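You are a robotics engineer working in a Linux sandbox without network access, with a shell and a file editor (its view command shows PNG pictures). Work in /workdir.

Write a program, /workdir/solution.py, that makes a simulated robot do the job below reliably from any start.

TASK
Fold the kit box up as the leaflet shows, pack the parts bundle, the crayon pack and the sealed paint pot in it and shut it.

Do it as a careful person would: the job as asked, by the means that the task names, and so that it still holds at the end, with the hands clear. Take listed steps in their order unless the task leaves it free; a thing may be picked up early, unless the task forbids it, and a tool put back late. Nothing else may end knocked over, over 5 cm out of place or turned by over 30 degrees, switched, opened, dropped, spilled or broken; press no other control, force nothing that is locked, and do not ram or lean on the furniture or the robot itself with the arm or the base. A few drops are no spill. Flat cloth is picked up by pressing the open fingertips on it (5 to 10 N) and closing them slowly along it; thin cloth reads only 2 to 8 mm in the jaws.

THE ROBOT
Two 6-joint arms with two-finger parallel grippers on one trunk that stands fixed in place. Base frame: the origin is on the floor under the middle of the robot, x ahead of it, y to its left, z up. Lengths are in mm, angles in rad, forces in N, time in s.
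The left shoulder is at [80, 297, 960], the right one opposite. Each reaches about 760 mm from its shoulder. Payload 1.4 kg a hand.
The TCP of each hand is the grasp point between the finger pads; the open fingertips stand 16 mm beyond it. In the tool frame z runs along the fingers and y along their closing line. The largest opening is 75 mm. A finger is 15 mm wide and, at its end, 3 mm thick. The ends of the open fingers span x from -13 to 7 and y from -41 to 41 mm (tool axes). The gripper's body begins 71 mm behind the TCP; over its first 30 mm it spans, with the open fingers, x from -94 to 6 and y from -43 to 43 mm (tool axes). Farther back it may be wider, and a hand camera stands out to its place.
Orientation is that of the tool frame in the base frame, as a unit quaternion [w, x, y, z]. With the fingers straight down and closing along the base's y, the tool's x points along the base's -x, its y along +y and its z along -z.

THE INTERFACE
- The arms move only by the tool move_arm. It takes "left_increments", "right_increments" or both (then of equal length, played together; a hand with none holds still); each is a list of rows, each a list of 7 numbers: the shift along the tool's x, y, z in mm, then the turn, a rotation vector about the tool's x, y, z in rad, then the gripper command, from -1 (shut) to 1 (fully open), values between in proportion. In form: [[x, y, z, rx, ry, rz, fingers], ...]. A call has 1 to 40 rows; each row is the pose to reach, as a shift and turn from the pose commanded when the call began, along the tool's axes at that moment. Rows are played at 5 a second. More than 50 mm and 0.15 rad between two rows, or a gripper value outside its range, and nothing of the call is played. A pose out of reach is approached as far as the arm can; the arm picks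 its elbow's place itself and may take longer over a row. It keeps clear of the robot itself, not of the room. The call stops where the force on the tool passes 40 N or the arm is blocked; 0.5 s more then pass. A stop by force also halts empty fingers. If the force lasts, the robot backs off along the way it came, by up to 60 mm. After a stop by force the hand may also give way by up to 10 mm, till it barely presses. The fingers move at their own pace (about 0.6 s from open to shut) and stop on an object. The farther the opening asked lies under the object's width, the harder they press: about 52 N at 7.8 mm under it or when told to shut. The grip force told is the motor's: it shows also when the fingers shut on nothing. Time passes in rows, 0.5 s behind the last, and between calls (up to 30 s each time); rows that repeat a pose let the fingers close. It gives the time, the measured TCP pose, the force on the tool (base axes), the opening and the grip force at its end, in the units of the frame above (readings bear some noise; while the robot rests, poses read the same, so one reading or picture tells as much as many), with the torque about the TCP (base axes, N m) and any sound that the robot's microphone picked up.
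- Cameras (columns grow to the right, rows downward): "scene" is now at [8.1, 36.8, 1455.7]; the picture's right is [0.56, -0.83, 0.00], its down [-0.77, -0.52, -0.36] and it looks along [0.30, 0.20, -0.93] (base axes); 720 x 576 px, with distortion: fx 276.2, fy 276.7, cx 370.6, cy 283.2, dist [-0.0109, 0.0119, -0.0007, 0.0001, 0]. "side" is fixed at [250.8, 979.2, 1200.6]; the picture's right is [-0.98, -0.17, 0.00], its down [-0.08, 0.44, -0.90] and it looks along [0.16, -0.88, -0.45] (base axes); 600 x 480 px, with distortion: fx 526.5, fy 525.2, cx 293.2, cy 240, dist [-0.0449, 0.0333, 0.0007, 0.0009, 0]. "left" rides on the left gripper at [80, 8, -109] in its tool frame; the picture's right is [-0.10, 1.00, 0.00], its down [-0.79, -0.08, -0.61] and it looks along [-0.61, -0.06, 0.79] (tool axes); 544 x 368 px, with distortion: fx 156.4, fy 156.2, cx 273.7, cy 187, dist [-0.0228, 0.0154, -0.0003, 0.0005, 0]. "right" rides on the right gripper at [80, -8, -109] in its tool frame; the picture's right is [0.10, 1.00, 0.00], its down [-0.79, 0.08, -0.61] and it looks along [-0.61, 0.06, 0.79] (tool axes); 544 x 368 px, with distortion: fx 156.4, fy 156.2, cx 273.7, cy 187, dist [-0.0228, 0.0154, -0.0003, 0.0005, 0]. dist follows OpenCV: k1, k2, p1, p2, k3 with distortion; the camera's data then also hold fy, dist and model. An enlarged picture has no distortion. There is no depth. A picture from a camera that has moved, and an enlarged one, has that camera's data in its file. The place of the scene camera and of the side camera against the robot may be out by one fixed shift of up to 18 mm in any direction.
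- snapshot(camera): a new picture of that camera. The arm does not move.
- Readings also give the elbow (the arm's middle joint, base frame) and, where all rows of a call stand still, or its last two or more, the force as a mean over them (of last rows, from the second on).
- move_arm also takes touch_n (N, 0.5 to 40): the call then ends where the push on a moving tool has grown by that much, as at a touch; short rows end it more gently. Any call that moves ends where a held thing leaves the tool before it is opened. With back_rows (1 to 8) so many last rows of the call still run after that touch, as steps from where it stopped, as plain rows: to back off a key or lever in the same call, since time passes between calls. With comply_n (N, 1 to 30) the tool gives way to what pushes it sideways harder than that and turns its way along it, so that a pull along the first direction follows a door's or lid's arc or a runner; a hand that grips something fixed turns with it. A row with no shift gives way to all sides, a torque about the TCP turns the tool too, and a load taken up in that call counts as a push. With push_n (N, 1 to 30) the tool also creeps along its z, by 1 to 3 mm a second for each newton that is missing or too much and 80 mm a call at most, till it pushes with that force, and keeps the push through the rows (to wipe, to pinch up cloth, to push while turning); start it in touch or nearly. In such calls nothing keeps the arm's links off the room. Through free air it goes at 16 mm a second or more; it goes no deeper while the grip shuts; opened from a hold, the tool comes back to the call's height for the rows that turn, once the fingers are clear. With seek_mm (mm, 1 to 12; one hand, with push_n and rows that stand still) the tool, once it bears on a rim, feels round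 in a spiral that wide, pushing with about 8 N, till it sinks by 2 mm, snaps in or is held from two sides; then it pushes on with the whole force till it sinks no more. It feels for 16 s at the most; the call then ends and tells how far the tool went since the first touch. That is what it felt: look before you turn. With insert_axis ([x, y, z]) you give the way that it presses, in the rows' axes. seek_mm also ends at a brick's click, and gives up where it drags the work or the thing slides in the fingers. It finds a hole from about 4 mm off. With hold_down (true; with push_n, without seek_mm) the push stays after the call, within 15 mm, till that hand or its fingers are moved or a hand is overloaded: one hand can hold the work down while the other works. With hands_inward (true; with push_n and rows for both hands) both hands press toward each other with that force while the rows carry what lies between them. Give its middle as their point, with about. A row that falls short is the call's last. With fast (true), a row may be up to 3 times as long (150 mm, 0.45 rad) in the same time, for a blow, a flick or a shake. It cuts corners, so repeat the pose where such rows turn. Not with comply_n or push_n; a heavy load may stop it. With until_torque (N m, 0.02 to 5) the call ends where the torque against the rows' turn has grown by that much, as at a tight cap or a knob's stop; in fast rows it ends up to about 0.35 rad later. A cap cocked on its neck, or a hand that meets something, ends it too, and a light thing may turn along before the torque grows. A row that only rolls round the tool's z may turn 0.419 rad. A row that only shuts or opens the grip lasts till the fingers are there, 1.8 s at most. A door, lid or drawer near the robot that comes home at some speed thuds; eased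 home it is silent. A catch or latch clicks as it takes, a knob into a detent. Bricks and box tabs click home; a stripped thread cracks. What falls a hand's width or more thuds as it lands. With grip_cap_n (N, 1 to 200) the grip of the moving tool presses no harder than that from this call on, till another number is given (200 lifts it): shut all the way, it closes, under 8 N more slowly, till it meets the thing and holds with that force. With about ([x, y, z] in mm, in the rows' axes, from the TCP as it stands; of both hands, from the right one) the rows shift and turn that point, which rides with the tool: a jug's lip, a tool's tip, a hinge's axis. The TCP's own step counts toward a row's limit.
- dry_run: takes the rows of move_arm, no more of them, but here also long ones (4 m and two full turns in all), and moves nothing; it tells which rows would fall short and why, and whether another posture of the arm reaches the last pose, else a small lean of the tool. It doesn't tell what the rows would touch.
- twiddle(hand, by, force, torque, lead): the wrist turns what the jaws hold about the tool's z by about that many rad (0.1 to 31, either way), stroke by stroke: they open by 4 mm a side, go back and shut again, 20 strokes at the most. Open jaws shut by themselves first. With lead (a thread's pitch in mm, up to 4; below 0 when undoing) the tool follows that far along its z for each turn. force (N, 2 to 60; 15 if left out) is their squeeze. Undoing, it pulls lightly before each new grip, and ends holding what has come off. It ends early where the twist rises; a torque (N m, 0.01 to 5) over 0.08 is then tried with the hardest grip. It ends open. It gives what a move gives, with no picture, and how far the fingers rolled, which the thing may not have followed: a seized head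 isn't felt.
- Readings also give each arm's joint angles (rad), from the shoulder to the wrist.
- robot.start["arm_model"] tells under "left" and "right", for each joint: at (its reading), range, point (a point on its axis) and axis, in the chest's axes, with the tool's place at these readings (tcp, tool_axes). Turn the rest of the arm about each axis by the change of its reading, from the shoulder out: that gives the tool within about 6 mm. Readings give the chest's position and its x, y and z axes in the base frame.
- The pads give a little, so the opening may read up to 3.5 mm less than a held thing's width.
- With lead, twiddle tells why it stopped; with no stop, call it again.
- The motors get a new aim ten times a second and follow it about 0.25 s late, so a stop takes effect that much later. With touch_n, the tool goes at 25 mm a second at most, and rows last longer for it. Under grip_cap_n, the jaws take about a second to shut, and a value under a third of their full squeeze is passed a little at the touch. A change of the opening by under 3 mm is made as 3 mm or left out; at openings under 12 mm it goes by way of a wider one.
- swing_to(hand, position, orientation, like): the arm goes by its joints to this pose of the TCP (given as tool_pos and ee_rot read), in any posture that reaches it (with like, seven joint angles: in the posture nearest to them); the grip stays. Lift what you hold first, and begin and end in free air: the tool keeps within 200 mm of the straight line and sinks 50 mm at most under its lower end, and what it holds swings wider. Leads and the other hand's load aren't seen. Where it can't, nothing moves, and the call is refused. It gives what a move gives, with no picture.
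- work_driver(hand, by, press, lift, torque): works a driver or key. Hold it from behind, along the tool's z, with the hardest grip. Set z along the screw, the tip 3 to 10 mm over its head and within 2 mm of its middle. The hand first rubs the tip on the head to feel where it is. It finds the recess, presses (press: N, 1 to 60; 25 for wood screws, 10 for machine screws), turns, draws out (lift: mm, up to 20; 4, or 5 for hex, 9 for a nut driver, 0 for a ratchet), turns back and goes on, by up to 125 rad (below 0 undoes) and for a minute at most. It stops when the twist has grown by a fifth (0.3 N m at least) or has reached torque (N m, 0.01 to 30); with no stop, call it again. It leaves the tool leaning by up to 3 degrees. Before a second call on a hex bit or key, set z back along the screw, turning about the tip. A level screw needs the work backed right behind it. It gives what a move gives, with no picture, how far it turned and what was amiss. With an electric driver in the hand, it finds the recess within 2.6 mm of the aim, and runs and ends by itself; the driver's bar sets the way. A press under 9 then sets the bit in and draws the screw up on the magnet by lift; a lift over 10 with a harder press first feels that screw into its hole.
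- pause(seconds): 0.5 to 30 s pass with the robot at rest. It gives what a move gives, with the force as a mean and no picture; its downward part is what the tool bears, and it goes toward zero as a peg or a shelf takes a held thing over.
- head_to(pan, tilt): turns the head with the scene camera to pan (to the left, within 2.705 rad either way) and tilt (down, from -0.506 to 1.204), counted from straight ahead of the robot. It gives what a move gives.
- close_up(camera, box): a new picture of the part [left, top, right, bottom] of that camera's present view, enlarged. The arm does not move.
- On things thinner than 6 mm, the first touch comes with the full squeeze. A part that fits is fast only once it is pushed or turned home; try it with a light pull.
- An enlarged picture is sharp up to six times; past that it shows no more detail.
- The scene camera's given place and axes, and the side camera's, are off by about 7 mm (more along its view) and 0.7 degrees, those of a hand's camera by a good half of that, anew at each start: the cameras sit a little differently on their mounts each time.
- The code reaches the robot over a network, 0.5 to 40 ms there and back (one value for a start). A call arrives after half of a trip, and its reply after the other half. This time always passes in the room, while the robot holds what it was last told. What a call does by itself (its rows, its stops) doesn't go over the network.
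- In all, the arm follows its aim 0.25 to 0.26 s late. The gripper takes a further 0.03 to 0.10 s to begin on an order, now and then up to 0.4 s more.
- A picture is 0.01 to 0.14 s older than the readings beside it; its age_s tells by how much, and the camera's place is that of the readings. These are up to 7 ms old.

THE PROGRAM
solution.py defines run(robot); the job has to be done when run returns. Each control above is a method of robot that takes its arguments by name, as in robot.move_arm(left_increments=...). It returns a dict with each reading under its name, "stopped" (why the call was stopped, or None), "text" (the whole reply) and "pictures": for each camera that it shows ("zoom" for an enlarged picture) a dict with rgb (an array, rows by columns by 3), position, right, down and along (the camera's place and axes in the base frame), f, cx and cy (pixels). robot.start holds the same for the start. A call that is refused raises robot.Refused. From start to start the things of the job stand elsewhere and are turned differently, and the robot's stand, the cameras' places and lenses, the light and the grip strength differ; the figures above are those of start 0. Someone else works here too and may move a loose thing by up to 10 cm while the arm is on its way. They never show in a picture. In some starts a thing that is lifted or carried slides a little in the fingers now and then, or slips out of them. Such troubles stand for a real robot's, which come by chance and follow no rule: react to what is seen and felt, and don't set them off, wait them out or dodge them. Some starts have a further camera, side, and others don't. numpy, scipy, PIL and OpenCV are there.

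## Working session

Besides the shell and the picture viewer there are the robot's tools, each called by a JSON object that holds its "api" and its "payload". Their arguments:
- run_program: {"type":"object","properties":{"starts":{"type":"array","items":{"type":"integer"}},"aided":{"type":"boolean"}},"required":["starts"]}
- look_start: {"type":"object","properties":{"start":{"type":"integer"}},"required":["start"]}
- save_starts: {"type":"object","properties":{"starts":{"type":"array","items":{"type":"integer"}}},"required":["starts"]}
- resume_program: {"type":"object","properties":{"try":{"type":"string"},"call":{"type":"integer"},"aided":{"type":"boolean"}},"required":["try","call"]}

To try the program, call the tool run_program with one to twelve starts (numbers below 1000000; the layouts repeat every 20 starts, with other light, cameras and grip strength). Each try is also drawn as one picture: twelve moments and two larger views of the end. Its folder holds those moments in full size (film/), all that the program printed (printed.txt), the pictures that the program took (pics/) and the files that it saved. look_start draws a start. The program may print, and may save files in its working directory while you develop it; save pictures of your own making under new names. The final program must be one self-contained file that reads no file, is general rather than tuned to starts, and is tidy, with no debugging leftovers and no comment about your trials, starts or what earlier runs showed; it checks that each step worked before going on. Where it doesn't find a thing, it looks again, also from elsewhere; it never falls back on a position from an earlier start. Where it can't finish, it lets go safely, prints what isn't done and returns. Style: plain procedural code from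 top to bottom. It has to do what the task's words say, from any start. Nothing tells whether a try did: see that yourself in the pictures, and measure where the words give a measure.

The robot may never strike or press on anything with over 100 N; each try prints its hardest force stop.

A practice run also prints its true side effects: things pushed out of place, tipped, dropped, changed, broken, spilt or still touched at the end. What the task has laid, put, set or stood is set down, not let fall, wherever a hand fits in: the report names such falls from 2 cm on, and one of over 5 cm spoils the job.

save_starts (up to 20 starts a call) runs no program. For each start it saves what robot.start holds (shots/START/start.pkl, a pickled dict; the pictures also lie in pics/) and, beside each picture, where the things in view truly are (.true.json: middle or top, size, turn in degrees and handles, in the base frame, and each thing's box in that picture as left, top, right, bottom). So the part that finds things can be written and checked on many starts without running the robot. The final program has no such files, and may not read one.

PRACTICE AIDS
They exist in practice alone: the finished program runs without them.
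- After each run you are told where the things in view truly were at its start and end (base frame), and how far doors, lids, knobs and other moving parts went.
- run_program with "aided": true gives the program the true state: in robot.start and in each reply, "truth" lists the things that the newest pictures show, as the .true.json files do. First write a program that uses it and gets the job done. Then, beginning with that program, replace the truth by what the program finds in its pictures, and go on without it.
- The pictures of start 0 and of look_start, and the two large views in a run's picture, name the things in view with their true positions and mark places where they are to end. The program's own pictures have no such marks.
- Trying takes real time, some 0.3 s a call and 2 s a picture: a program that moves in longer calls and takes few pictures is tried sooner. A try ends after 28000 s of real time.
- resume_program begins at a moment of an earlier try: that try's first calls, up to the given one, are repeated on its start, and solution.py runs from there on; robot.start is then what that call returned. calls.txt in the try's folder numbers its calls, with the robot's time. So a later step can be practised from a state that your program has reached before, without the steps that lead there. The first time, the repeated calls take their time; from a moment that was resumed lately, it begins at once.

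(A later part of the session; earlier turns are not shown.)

```bash
cd /workdir; ls; wc -l core.py see.py dev.py job.py pack.py x2.py
```

```text
__pycache__
an1.py
an2.py
an3.py
an4.py
an4_19.pkl
an5.py
an6.py
build.py
cal18.pkl
core.py
core_v1.py
core_v2.py
dev.py
exp.py
f2.py
f3.py
f4.py
feas.py
geo.pkl
geo.py
go.py
head.txt
job.py
job_v1.py
job_v2.py
lib.py
mock.py
mockall.sh
mont.py
outl.py
pack.py
pack_v1.py
pics
r1.py
reach.py
relook.py
relook2.py
runs
see.py
see_v1.py
see_v2.py
shots
show.sh
solution.py
start0
t1.py
t10.py
t11.py
t12.py
t13.py
t14.py
t15.py
t16.py
t17.py
t18.py
t19.py
t2.py
t20.py
t3.py
t4.py
t5.py
t6.py
t7.py
t8.py
t9.py
tabulate.py
top.py
top2.py
truepose.npy
v.py
vis.py
x1.py
x2.py
  323 core.py
  409 see.py
   60 dev.py
  601 job.py
  208 pack.py
   35 x2.py
 1636 total
```

```bash
cd /workdir; cat job.py
```

```text
from dev import *

# Places (x, y, heading) to which the box may be carried.
PLACES = np.stack(np.meshgrid(np.arange(320, 490, 10), np.arange(0, 270, 10), np.arange(20, 56, 4)), axis=-1).reshape(-1, 3)
NOSE = (6, 3.3, 16)
CREASE_PUSH = (0, 0, -25)
OVERBEND = {"left": 152, "right": 144}


def best(hand, options):
    """The first of these options that leaves the arm enough room, else the one that leaves most."""
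    return list(options)[np.minimum(margins(hand, options, place()[None])[:, 0], 0.15).argmax()]


def best_place(stages, grips, lid=()):
    """Where the box leaves most room for these stages, keeps clear of all else and has these corners of the lid before
    the robot's shelf, and the grip that takes it there. None where it is better left."""
    places = np.vstack([place(), PLACES])
    RB, tB = frames(places)
    spots = lambda points: tB[:, None] + np.array(points) @ RB.swapaxes(1, 2)
    room = np.min([margins(*stage, places).max(axis=0) for stage in stages], axis=0)
    for corner in lid:
        room = np.minimum(room, (spots([(*corner, 0)])[:, 0, 0] - SHELF[0]) / 100)
    outline = np.concatenate([(points + np.roll(points, 1, axis=0) * k) / (1 + k) for points in corners(S["angle"]) for k in (0, 1)])
    clear = (lookup("clear", spots(outline)) + 0.6 * outline[:, 2]).min(axis=1) - 4
    borne = lookup("table", spots([(u, v, 0) for u in (-94, 94) for v in (-81, 118)])).min(axis=1) + 25
    held = margins(*grips, places)
    held = np.minimum(held, held[:, :1])
    score = np.min([room, held.max(axis=0) + 0.08, clear / 100, borne / 100, np.full(len(room), 0.25)], axis=0)
    k = (score - np.linalg.norm((places - places[0]) * [1, 1, 3], axis=1) / 4000).argmax()
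    print("  place", places[0].round(), "%.2f ->" % room[0], places[k].round(), (100 * np.array([room[k], held.max(axis=0)[k], clear[k] / 100, borne[k] / 100])).round())  #dev
    if room[0] < 0.1 and score[k] > room[0] + 0.04:
        return places[k], grips[1][list(grips[1])[held[:, k].argmax()]][0]


def carry(hand, target):
    """Slide the box, which this hand holds, to another place."""
    leg = aimed(hand, pace=14, wait=2)
    S["box"] = tuple(part[0] for part in frames(target[None]))
    follow(hand, leg)
    settle(hand, 2); say(hand, "carried")


def pinch(hand, leg, thick=CARD):
    """From before it, take the card between the fingertips."""
    follow(hand, backed(leg, 6, opening=44, pace=15), dict(leg, opening=26, pace=5), dict(leg, opening=0, wait=3), grip_cap_n=200); say(hand, "pinch")
    if not thick - 2 < width(hand) < thick + 3:
        raise Stuck("the fingers did not get hold of the card")


def let_go(hand, opening=34, back=45):
    leg = aimed(hand, opening=opening)
    follow(hand, dict(leg, wait=2), backed(leg, back)); say(hand, "off")


def take_wall(hand, leg, thick=CARD, back=42):
    travel(hand, backed(leg, back, opening=44), 62)
    look(hand)
    pinch(hand, leg, thick)


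def facing(lean, aside):
    """The right hand's axes at the front wall: closing across it, leaning out by `lean` and to the left by `aside`."""
    return rot(np.radians(lean) * X) @ axes(180, aside, 180)


def at_front(*poses):
    """The right hand's options for these poses (u, v, z, lean) at the front wall."""
    return "right", {aside: [step(p, facing(lean, aside), 0, (6, 0, 16)) for *p, lean in poses] for aside in range(10, 41, 6)}


def front_grips():
    return at_front((-10, -79, 22, 0), (-10, -79, 62, 0))


def hold_front(grip=None):
    """The right hand holds the box by its front wall."""
    if not S["holds"]:
        take_wall("right", grip or front_grips()[1][best(*front_grips())][0], 8.4)
        S["holds"] = True


def free_front():
    if S["holds"]:
        let_go("right")
        S["holds"] = False


def arrange(*stages):
    """Where these stages would leave the arms too little room, carry the box by a wall to a better place."""
    lid_up = S["angle"].get("back wall", 0) > 20
    sides = [(u, lean) for u, which in zip((-94, 94), HANDS) for lean in (0, 15, 30) if S["angle"].get(which + " side", 0) > 60]
    grips = front_grips() if lid_up else ("left", {(u, lean): [step([u, 0, z], axes(90, lean, 90)) for z in (20, 60)] for u, lean in sides})
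    found = sides and best_place(stages, grips, [(-119, 240)] if lid_up else [])
    if found and lid_up:
        free_front()
        hold_front(found[1])
        carry("right", found[0])
    elif found:
        take_wall("left", found[1])
        carry("left", found[0])
        let_go("left")


def inner_tip(side, width):
    return (0, side * (width / 2 + 1.6), 16)


def outer_pad(side, width):
    return (0, -side * width / 2, 16)


def raised(leg, by, **more):
    return dict(leg, p=leg["p"] + by * Z, push=np.zeros(3), **more)


def pin(leg):
    """Set one of the left fingertips down on the card, then press."""
    follow("left", raised(leg, 5, pace=12))
    settle("left")
    follow("left", raised(leg, -2, pace=3), dict(leg, pace=4)); say("left", "pin", leg["point"])


def side_hinge(which):
    """The middle of a side's hinge, and the heading from there into the box."""
    return (np.array([-94, 0, CARD]), 0) if which == "left" else (np.array([94, 0, CARD]), 180)


def by_rim(hinge, inward, side, angle, radius=19, push=0, **more):
    """The left hand's leg that holds a side at this angle, with the fingertips that far from its hinge."""
    along = np.sin(np.radians(angle)) * Z - np.cos(np.radians(angle)) * heading(inward)
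    return step(hinge - CARD / 2 * Z + radius * along, axes(inward + 90 * side, max(angle - 90, -4), inward), 0,
                push=(0, 0, -push), **more)


def side_stage(which):
    hinge, inward = side_hinge(which)
    return "left", {side: [step(hinge - 44 * heading(inward), axes(inward + 90 * side, -6, inward), 44, outer_pad(side, 44), CREASE_PUSH)]
                    + [by_rim(hinge, inward, side, *pose) for pose in ((76, 58), (90,), (120,), (OVERBEND[which],))] for side in (1, -1)}


def crease(hinge, inward, side, hard=False):
    """With one fingertip on the card beside a side's hinge, the other lifts the edge beyond it. Tells whether it held.
    A hard crease is slow and short, and only leaves the edge a little off the table."""
    inside, push, firm, grip, leans = (8, 27.5, 1.2, 21, ((8, 12), (14, 0.6))) if hard else (5, 25, 1, 19, ((24, 12), (36, 12)))
    spot, span = hinge + inside * heading(inward), SIDE + inside - 3.2
    R = lambda lean: axes(inward + 90 * side, lean, inward)
    tip = lambda w=None: inner_tip(side, width("left") if w is None else w)
    press = lambda lean, opening, w=None, **more: step(spot, R(lean), opening, tip(w), -push * Z, firm=firm, **more)
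    flat = -np.degrees(2.25 / span)
    pin(press(flat, span + 7, span + 7))
    follow("left", *[press(flat, span + k, span + max(k, 0)) for k in (3.7, 0.4, -3)], press(flat, 30, span, wait=2),
           grip_cap_n=grip); say("left", "squeezed", tip())
    for lean, pace in leans:
        follow("left", press(lean, 30, pace=pace)); say("left", f"crease {lean}", tip())
    held = width("left") > 31.3
    follow("left", step(spot, None, None, tip(), pace=10), step(spot + 16 * Z, None, None, tip(), pace=8)); say("left", "up", tip())
    return held


def scoop(hinge, inward, side):
    """Take a slightly raised side by its rim, and fold it up. Tells whether the fingers had it."""
    n, foot, R = heading(inward), hinge * [1, 1, 0], axes(inward + 90 * side, -6, inward)
    under = lambda out, z, w, **more: step(foot - (SIDE + out) * n + z * Z, R, w, outer_pad(side, w), **more)
    rim = lambda angle, **more: by_rim(hinge, inward, side, angle, 25, **more)
    follow("left", under(3, 22, 44, pace=20), under(3, 6, 44, pace=10))
    settle("left")
    follow("left", under(1, 0, 44, pace=3, wait=1))
    follow("left", under(-4, 1, 26, pace=4, wait=2), under(-9, 7, 14, pace=4, wait=2), grip_cap_n=200)
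    follow("left", step(foot - 10 * n + 18 * Z, R, 0, pace=7), rim(85, pace=7, wait=1)); say("left", "scooped")
    follow("left", rim(105), rim(120, wait=4)); say("left", "over")
    held = width("left") > 0.8
    follow("left", rim(100), rim(76))
    let_go("left", 44, 33)
    return held


def overbend(hinge, inward, side, most):
    """Take a standing side by its face and lay it far over, so that it springs back to upright."""
    rim = lambda angle, **more: by_rim(hinge, inward, side, angle, **more)
    pinch("left", rim(70))
    follow("left", rim(100), rim(120, push=2), rim(132, push=4, pace=15), rim(most, push=6, pace=15, wait=25)); say("left", "bent")
    held = width("left") > 0.8
    follow("left", rim(130), rim(110), rim(86))
    let_go("left", 40)
    if not held:
        raise Stuck("the side slipped out of the fingers")


def fold_side(which, later):
    arrange(side_stage(which), *later)
    name, (hinge, inward), side = which + " side", side_hinge(which), best(*side_stage(which))
    travel("left", step(hinge + 55 * Z, axes(inward + 90 * side), 46, inner_tip(side, 46)))
    look("left")
    if S["angle"].get(name, 0) < 35:
        if S["failures"] in (2, 4, 5, 6):
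            crease(hinge, inward, side, hard=True)
            move("left", hinge + 18 * Z, axes(inward + 90 * side), 50, inner_tip(side, 50), wait=2)
        held = crease(hinge, inward, side)
        S["angle"][name] = 15 if held else 5
        if not held or not scoop(hinge, inward, side):
            raise Stuck(f"the {name} did not come up")
        S["angle"][name] = 58
        look("left")
    overbend(hinge, inward, side, OVERBEND[which])
    S["angle"][name] = 82


EAR_PATHS = {  # From the wall's corner, inward and outward: the pinned tip, the lean, and the other tip's way and tilt.
    "front": ((55, 12), 5, ((-21, 12, 0), (-14, 20, 0), (-7, 28, 0), (1, 33, 0), (9, 35, 0), (15, 35, 0), (21, 33, 0), (26, 29, 0),
                            (28, 24, 0), (27, 15, 0), (23, 6, 0), (19.5, -3, 0), (17, -11, 0), (16.5, -17, 0))),
    "back": ((55, -3), 7, ((-16, 22, 20), (-7, 30, 26), (2, 35, 30), (10, 36, 30), (17, 34, 30), (24, 30, 30), (29, 23, 30),
                           (31, 14, 27), (29, 4, 20), (26, -6, 10), (22, -15, 3), (18, -22, 0), (15.5, -25, 0)))}


def ear_legs(which, end):
    flip = np.array([1 if which == "left" else -1, 1 if end == "back" else -1])
    pivot, lean, path = EAR_PATHS[end]
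    spot, legs = np.array([*(flip * (np.array([-94, 78.1]) + pivot)), CARD]), []
    for x, y, tilt in path:
        d = flip * np.subtract(pivot, (x, y))
        way, w = np.degrees(np.arctan2(d[1], d[0])), np.hypot(*d) / np.cos(np.radians(lean)) - 1.6
        legs.append(step(spot, axes(way + 90 * flip[0], lean, way) @ rot(-np.radians(tilt) * Y), w,
                         np.add(inner_tip(flip[0], w), [min(tilt, 6), 0, 0]), (0, 0, -16), pace=15))
    return legs


def ear_stage(which, end):
    legs = ear_legs(which, end)
    return "left", {0: legs[::3] + [raised(legs[0], 50), raised(legs[7], 50)]}


def fold_ear(which, end, later):
    """One fingertip holds the card down while the other goes round the ear's hinge."""
    arrange(ear_stage(which, end), *later)
    name, legs = f"{which} {end} ear", ear_legs(which, end)
    travel("left", raised(legs[0], 50))
    look("left")
    pin(legs[0])
    follow("left", *legs[1:], grip_cap_n=200); say("left", "swept", legs[-1]["point"])
    follow("left", dict(legs[-1], wait=25), *[dict(leg, pace=25) for leg in legs[11:6:-1]], raised(legs[7], 0), raised(legs[7], 50)); say("left", "off")
    S["angle"][name] = 84 if end == "front" else 92
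    if look("left", name, guesses=(25,)) < (55 if end == "front" else 80):
        raise Stuck(f"the {name} does not stay in")


def tipped(tilt, push=(0, 0, 0), pace=25.0, out=18):
    """The left hand's leg that tips the box, held by its right side, about the lid's hinge."""
    R, pivot, lean = rot(-np.radians(tilt) * X), np.array([0, 121.0, 0]), rot(np.radians(out) * Y)
    return step(pivot + R @ ([94, 54, 1] + lean @ (10 * Z) - pivot), R @ lean @ axes(90, 22, 90), 0, push=push, pace=pace)


def front_stages():
    return (("left", {0: [backed(tipped(0), 58), tipped(0), tipped(32), tipped(0, out=0)]}),
            at_front((-25, -150, 190, 10), (-25, -126, 110, 10), (-25, -94, 55, 5), (-25, -75, 10, 0)))


def guide(hand, legs, extra=0, within=3.5, tries=2, shift=lambda: 0):
    """Follow the legs against a load, pushing harder where the hand falls short. Gives that extra push."""
    for leg in legs:
        for _ in range(tries):
            follow(hand, dict(leg, p=leg["p"] + shift(), push=leg["push"] + extra))
            miss, arms = (leg["p"] + shift() - where(hand, leg["point"])) * (Y + Z), levers(hand, S["goal"][hand], leg["point"])
            extra = np.clip(extra + 0.8 * np.linalg.solve(arms.T / STIFF @ arms, miss / 1000) * (Y + Z), -9, 9); say(hand, f"guide {miss.round()} {extra.round()}", leg["point"])
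            if np.linalg.norm(miss) < within:
                break
    return extra


def raise_front(aside):
    """The left hand tips the box and lowers it again past the right hand's fingers."""
    beside = lambda v, z, lean, **more: step([-25, v, z], facing(lean, aside), 0, NOSE, **more)
    follow("left", *[tipped(t) for t in (8, 16, 24, 32)]); say("left", "tipped")
    travel("right", beside(-150, 190, 10), 190)
    follow("right", beside(-140, 108, 10), beside(-126, 108, 10)); say("right", "beside", NOSE)
    pic((0, -40, 60), 150)
    path = np.array([(32, -126, 108, 10), (24, -120, 104, 10), (16, -115, 92, 10), (8, -106, 76, 8), (0, -94, 55, 5)])
    for rows in np.linspace(path[:-1], path[1:], 4, axis=1)[:, 1:]:
        legs = {"left": [tipped(t, (0, -2, 0), pace=99) for t in rows[:, 0]],
                "right": [beside(*row, push=(0, 2, 2), pace=99) for row in rows[:, 1:]]}
        send({hand: motor_rows(hand, path_goals(hand, legs[hand])) for hand in HANDS}); say("right", "lower", NOSE)
    follow("left", tipped(0, (0, -2, -8)))
    follow("left", tipped(0, (0, -4, -12), out=-1)); say("left", "upright")
    pic((0, -40, 40), 130)


def roll_over(aside):
    """The right hand's inner finger rolls the wall's top over and down, the other follows outside the wall."""
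    leg = lambda v, z, w, push, **more: step([-25, v, z], facing(0, aside), w, (6, w / 2 + 3.3, 16), push, pace=7, **more)
    arc = lambda a, force: leg(-82.5 + 30 * np.sin(np.radians(a)), 39 + 30 * np.cos(np.radians(a)), 40,
                               force * np.array([0, np.cos(np.radians(a + 10)), -np.sin(np.radians(a + 10))]))
    tip = lambda: where("right", (6, 23.3, 16))
    extra = guide("right", [arc(0, 3), arc(20, 6.5)])
    for force in (8, 9.5, 11, 12.5, 14):
        if tip()[1] < -60 and tip()[2] > 50:
            extra = guide("right", [arc(38, force)], extra, 0)
    follow("right", leg(-59, 47, 40, (0, 4, -8))); say("right", "over", (6, 23.3, 16))
    for inward, down in ((0, 10), (-2, 12), (-4, 14), (1, 6), (-3, 14), (-5, 15), (1, 6), (-3, 16)):
        follow("right", leg(-61, 38, 40, (0, inward, -down), wait=4)); say("right", f"press {inward} {down}", (6, 23.3, 16))
        if tip()[2] < 40.5 - down / 2:
            break
    else:
        raise Stuck("the wall's top does not fold over the ears")
    follow("right", leg(-60, 33, 40, (0, 0, -11), wait=15)); say("right", "held", (6, 23.3, 16))
    pic((0, -80, 30), 110)
    guide("right", [leg(-55, 26, 34, (0, -1, -8)), leg(-57, 14, 28, (0, 0, -7)), leg(-59, 4, 24, (0, 0, -4))])
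    pic((0, -80, 30), 110)


def click_home(aside):
    """Squeeze the double wall, then press on its top till the tabs click into their slots."""
    leg = lambda z, w, force=0, v=0, **more: step([-25, v - 79, z], facing(0, aside), w, (6, 0, 16), (0, 0, -force), **more)
    for v in (1, -1.5, 3.5):
        follow("right", *[leg(3, w, 3, pace=4, wait=1) for w in (22, 18, 14, 10)], leg(3, 0, 3, wait=3), grip_cap_n=200); say("right", "squeezed", (6, 0, 16))
        if not 6 < width("right") < 11:
            raise Stuck("the front wall did not roll over")
        follow("left", tipped(0, (0, 0, -6), out=0))
        follow("right", leg(4, 0, 0, wait=2))
        shift_box(np.eye(3), (where("right", (6, 0, 16)) - [0, -79, 0]) * Y); say("right", "wall", (6, 0, 16))
        if not S["clicks"]:
            follow("right", leg(4, 24, wait=2), leg(52, 24))
            anchor("right")
            follow("right", leg(50, 0, 0, v, wait=2))
            settle("right")
            follow("right", leg(38, 0, 0, v, pace=3)); say("right", "on top", (6, 0, 16))
            for force in (9, 16, 22, 28):
                if not S["clicks"] and where("right", (6, 0, 16))[2] > 30:
                    follow("right", leg(39, 0, force, v, pace=5, wait=2)); say("right", f"press {force}", (6, 0, 16))
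            follow("right", raised(aimed("right"), 0, pace=8), leg(55, 0), leg(55, 34, wait=2))
        if S["clicks"]:
            return
        follow("right", leg(4, 30, pace=8))
    raise Stuck("the front wall's tabs did not click")


def set_upright():
    """The left side is nudged in, for where it leans out its ear stands in the way of the wall's top."""
    leg = lambda lean: step([-94 + 0.35 * lean, 0, 22], rot(np.radians(lean) * Y) @ axes(90, 10, 90), 0, wait=2)
    take_wall("left", leg(-4))
    follow("left", leg(3)); say("left", "nudged")
    let_go("left")


def fold_front():
    arrange(*front_stages())
    aside = best(*front_stages()[1])
    set_upright()
    take_wall("left", tipped(0), back=58)
    raise_front(aside)
    keep("raised")
    roll_over(aside)
    keep("rolled")
    click_home(aside)
    let_go("right", 34, 15)
    park("right")
    let_go("left", 40, 58)
    S["angle"].update({"front wall": 90, "wall top": 82, "inner wall": 98, "left front ear": 90, "right front ear": 90,
                       "left side": 88, "right side": 88})


def by_wall(grip, tilt, push=0, turn=None, **more):
    """The left hand's leg that tips the tray, held by its right side, about the back wall's hinge."""
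    (v, lean), (R, t) = grip, tray_pose(tilt)
    return step(R @ [94, v, 14] + t, axes(90, lean + (tilt if turn is None else turn), 90), 0, push=(0, 0, -push), **more)


def back_stage():
    return "left", {grip: [backed(by_wall(grip, 0), 42)] + [by_wall(grip, tilt) for tilt in (0, 45, 70, 93)]
                    for grip in ((-20, -10), (0, -10), (20, 0), (-20, -20), (0, -20), (20, -15), (40, -5), (40, -20))}


def raise_back():
    """The tray is stood on its back wall, which creases that hinge, and set down where the lid has room to rise."""
    arrange(back_stage())
    grip = best(*back_stage())
    take_wall("left", by_wall(grip, 0))
    follow("left", *[by_wall(grip, tilt, push, pace=18) for tilt, push in ((15, 3), (30, 4), (45, 5), (60, 7), (78, 9), (93, 9))]); say("left", "tipped")
    follow("left", by_wall(grip, 93, 9, wait=25), by_wall(grip, 70, 3), by_wall(grip, 46)); say("left", "back")
    S["angle"].update({"back wall": 42, "lid": 8})
    down = [by_wall(grip, tilt, 2, turn=28 - grip[1], pace=12) for tilt in (34, 20, 8, 0)]
    found = best_place(push_stages(CREASING), ("left", {0: [by_wall(grip, 46), down[-1], backed(down[-1], 45)]}), [(-132, 260), (-85, 308)])
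    if found:
        carry("left", found[0])
    follow("left", *down, grip_cap_n=6); say("left", "down")
    let_go("left", 40)
    if survey("back wall", "lid", guesses=(5,)) < 22:
        raise Stuck("the back wall does not stay up")


def survey(*free, guesses=()):
    """The left hand looks at the box and its raised lid."""
    travel("left", step([-30, 50, 225], axes(180, 10, 180), 50), 225)
    return look("left", *free, guesses=guesses)


def opened():
    """The angle at which back wall and lid together stand."""
    return S["angle"]["back wall"] + S["angle"]["lid"]


def on_lid(total, radius):
    """A point of the lid's outside, when back wall and lid together stand at that angle."""
    wall = min(total - 10, 90)
    R, t = panel_pose("lid", {"back wall": wall, "lid": total - wall})
    return R @ [0, 118.5 + radius, 0] + t


# How far out the lid's top edge is, and the fingertip's way from upright on: the angle, its distance from the hinge, the lean.
CREASING = (183, ((112, 140, 0), (124, 105, 8), (136, 90, 16), (147, 90, 22)))
SHUTTING = (154.6, ((112, 110, 0), (120, 80, 8), (128, 60, 15), (140, 58, 20), (150, 58, 24), (158, 58, 26)))
LID_CREASED = {"back wall": 47, "lid": 26}


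def push_legs(way):
    """The left hand pushes the lid over: by its top edge till it is past upright, then by a fingertip on its face."""
    (top, path), R = way, lambda lean: axes(180, lean, 90)
    legs = [step(on_lid(total, top), R(-8), 75, (0, -43.4, -4), pace=14) for total in np.linspace(opened(), 102, 5)]
    return ([dict(legs[0], p=legs[0]["p"] + 28 * Y)] + legs
            + [step(on_lid(total, radius), R(lean), 75, (0, -40.8, 16), (0, -1, -1), pace=10) for total, radius, lean in path])


def push_stages(way):
    return ("left", {0: push_legs(way)[::2]}), at_front((0, -100, 45, 25), (0, -87, 22, 25), (0, -62, 46, 9))


def push_lid(way):
    """With the right hand's shut fingers before the front wall, so that the box can't slide, push the lid over."""
    arrange(*push_stages(way))
    free_front()
    R = facing(25, best(*push_stages(way)[1]))
    travel("right", step([0, -100, 45], R, 0, NOSE), 62)
    follow("right", step([0, -92, 22], R, 0, NOSE, pace=10), step([0, -84, 22], R, 0, NOSE, pace=5)); say("right", "stop", NOSE)
    legs = push_legs(way)
    travel("left", legs[0], way[0] + 50); say("left", "behind", legs[0]["point"])
    follow("left", *legs[1:]); say("left", f"pushed {legs[-1]['p']}", legs[-1]["point"])
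    pic((0, 0, 70), 130)
    return legs


def crease_lid():
    legs = push_lid(CREASING)
    follow("left", dict(legs[-1], wait=20), *[dict(leg, pace=22) for leg in legs[-2:1:-1]]); say("left", "back")
    S["angle"].update(LID_CREASED)
    survey("lid", "back wall", guesses=(8, 45))
    if opened() < 55:
        raise Stuck("the lid does not stay up")


def on_panel(name, grip, angles, **more):
    """The leg that brings the fingertips to a grip (place and axes on the flat blank), with the hinges at these angles."""
    R, t = panel_pose(name, {**S["angle"], **angles})
    return step(R @ grip[0] + t, R @ grip[1], 0, **more)


def wing_leg(which, slant, angle, lid=()):
    out = 1 if which == "right" else -1
    grip = [out * 114, 246, CARD / 2], rot(-out * np.radians(slant) * Z) @ np.column_stack([-out * X, -out * Z, -Y])
    return on_panel(which + " wing", grip, {which + " wing": angle, **dict(lid)})


def wing_stage(which, lid=()):
    return "left", {slant: [wing_leg(which, slant, angle, lid) for angle in (0, 55, 110, 166)]
                    + [backed(wing_leg(which, slant, angle, lid), 45) for angle in (0, 94)] for slant in (12, 6, 18, 0)}


def fold_wing(which):
    """The wing is pinched from the lid's top and rolled far over, so that it springs back to square."""
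    name = which + " wing"
    arrange(wing_stage(which))
    hold_front()
    slant = best(*wing_stage(which))
    start = max(0, S["angle"].get(name, 0))
    travel("left", backed(wing_leg(which, slant, start), 45, opening=50), 225)
    look("left", "lid", "back wall")
    pinch("left", wing_leg(which, slant, start))
    pic((0, 100, 110), 130)
    follow("left", *[wing_leg(which, slant, angle) for angle in np.linspace(start, 166, 9)]); say("left", "rolled")
    follow("left", dict(wing_leg(which, slant, 166), wait=25), *[wing_leg(which, slant, angle) for angle in (145, 128, 110, 94)])
    let_go("left", 22, 50)
    S["angle"][name] = 89


def flap_legs(slant, u):
    """The flap is folded while the lid is laid back, for the hand can't lean far enough forward."""
    grip = [u, 286, CARD / 2], rot(np.radians(slant) * Z) @ np.column_stack([-X, -Z, -Y])
    return [on_panel("flap", grip, {"flap": angle, "back wall": S["angle"]["back wall"] - part * (opened() - 30)})
            for angle, part in ((0, 0), (30, 0.3), (60, 0.6), (90, 0.9), (115, 1), (90, 0.9), (66, 0.6), (62, 0.35))]


def flap_stage():
    return "left", {way: legs[:5] + [backed(legs[0], 42), backed(legs[-1], 42)]
                    for way in ((0, 0), (15, 20), (30, 40), (45, 45)) for legs in [flap_legs(*way)]}


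def fold_flap():
    arrange(flap_stage())
    hold_front()
    way = best(*flap_stage())
    travel("left", backed(flap_legs(*way)[0], 42, opening=50), 225)
    look("left", "lid", "back wall")
    legs = flap_legs(*way)
    pinch("left", legs[0])
    follow("left", *legs[1:4], dict(legs[4], wait=10)); say("left", f"most {way}")
    pic((0, 100, 110), 130)
    follow("left", *legs[5:])
    let_go("left", 30, 42)
    S["angle"].update({"flap": 60, "back wall": S["angle"]["back wall"] - 0.35 * (opened() - 30)})
    if survey("flap", "lid", "back wall", "left wing", "right wing", guesses=(10,)) < 35:
        raise Stuck("the flap does not stay folded")


def over_hinge(total, push, **more):
    """The left hand's leg that has one fingertip on the lid and the other behind the back wall."""
    spot, lean = on_lid(total, 58), np.interp(total, [158, 180], [28, 24])
    w = (84 - spot[1]) / np.cos(np.radians(lean)) - 3.3
    return step(spot, axes(180, lean, 90), w, (0, -w / 2 - 3.3, 16), push, **more)


def shut():
    """The left hand brings the lid down, and a finger of the right hand tucks the flap in behind the front wall."""
    survey("lid", "back wall")
    push_lid(SHUTTING)
    keep("ajar")
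    aside = best(*push_stages(SHUTTING)[1])
    front, rear = lambda: where("left", (0, -width("left") / 2 - 3.3, 16)), lambda: where("left", (0, width("left") / 2, 16))
    shift = lambda: (rear() - [0, 82.85, 0]) * Y
    leg = lambda v, z, push=0, lean=9: step([0, v, z], facing(lean, aside), 0, NOSE, (0, push, 0), pace=6)
    lower = guide("left", [over_hinge(158, (0, -1, -2), pace=5)], 0, 4, 3)
    follow("right", dict(leg(-104, 30, 0, 20), pace=25), leg(-104, 60))
    extra = guide("right", [leg(-86, 58, 1), leg(-74, 50, 3)], 0, 3, 1, shift)
    for v in (-64, -60, -56):
        extra = guide("right", [leg(v, 47, 6)], extra, 3.5, 2, shift)
        pic((0, -30, 50), 110)
        guide("left", [over_hinge(176, (0, -4, -11), pace=3, wait=3)], lower, 3, 2)
        pic((0, -30, 50), 110)
        if front()[2] < 46:
            break
        guide("left", [over_hinge(160, (0, -1, -2), pace=3)], lower, 4, 2)
    follow("right", dict(leg(-100, 50), pace=25))
    guide("left", [over_hinge(182, (0, -2, -14), pace=3, wait=10)], lower, 3, 2)
    follow("left", dict(over_hinge(181, (0, 0, -4)), opening=75, point=np.array([0, -40.8, 16]), wait=2))
    move("left", where("left") + [0, 60, 90], pace=15); say("left", "off")
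    park("right")
    S["angle"].update({"back wall": 88, "lid": 93, "flap": 85})
    survey("lid", "back wall", guesses=(45, 65))
    if opened() < 168:
        raise Stuck("the lid does not stay shut")


def back_off():
    """Both hands let go of what they touch and draw back."""
    for hand in HANDS:
        anchor(hand)
        leg = aimed(hand)
        if leg["p"][2] < 230 and not (S["holds"] and hand == "right"):
            swing(hand, S["goal"][hand], S["goal"][hand], opening=max(width(hand), 30))
            swing(hand, eased(hand, backed(leg, 45), backed(leg, 45)["p"][2]))


def attempt(job, *details, tries=3):
    """Do one step, and try again where its check fails."""
    S["firmness"] = 1.0
    for S["failures"] in range(tries):
        try:
            return job(*details)
        except (Stuck, S["robot"].Refused) as trouble:
            print("FAIL", job.__name__, details[:2] if job != fold_side else details[0], str(trouble)[:90]); keep(f"fail{S['robot'].n}")  #dev
            if S["failures"] == tries - 1 or S.get("once"):
                raise
            S["firmness"] *= 0.9 if re.search("force|blocked", str(trouble)) else 1
            back_off()


def fold_tray():
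    later = [ear_stage("left", "front"), ear_stage("right", "front"), *front_stages()]
    attempt(fold_side, "right", [], tries=8)
    attempt(fold_side, "left", later, tries=8)
    keep("sides")
    attempt(fold_ear, "left", "front", later[1:])
    attempt(fold_ear, "right", "front", later[2:])
    keep("ears")
    attempt(fold_front, tries=1)
    keep("front")


def fold_back():
    attempt(fold_ear, "left", "back", [ear_stage("right", "back"), back_stage()])
    attempt(fold_ear, "right", "back", [back_stage()])
    keep("backears")
    attempt(raise_back)
    keep("up")


def fold_lid():
    attempt(crease_lid)
    keep("creased")
    attempt(fold_wing, "right")
    attempt(fold_wing, "left")
    keep("wings")
    attempt(fold_flap)
    keep("flap")
```

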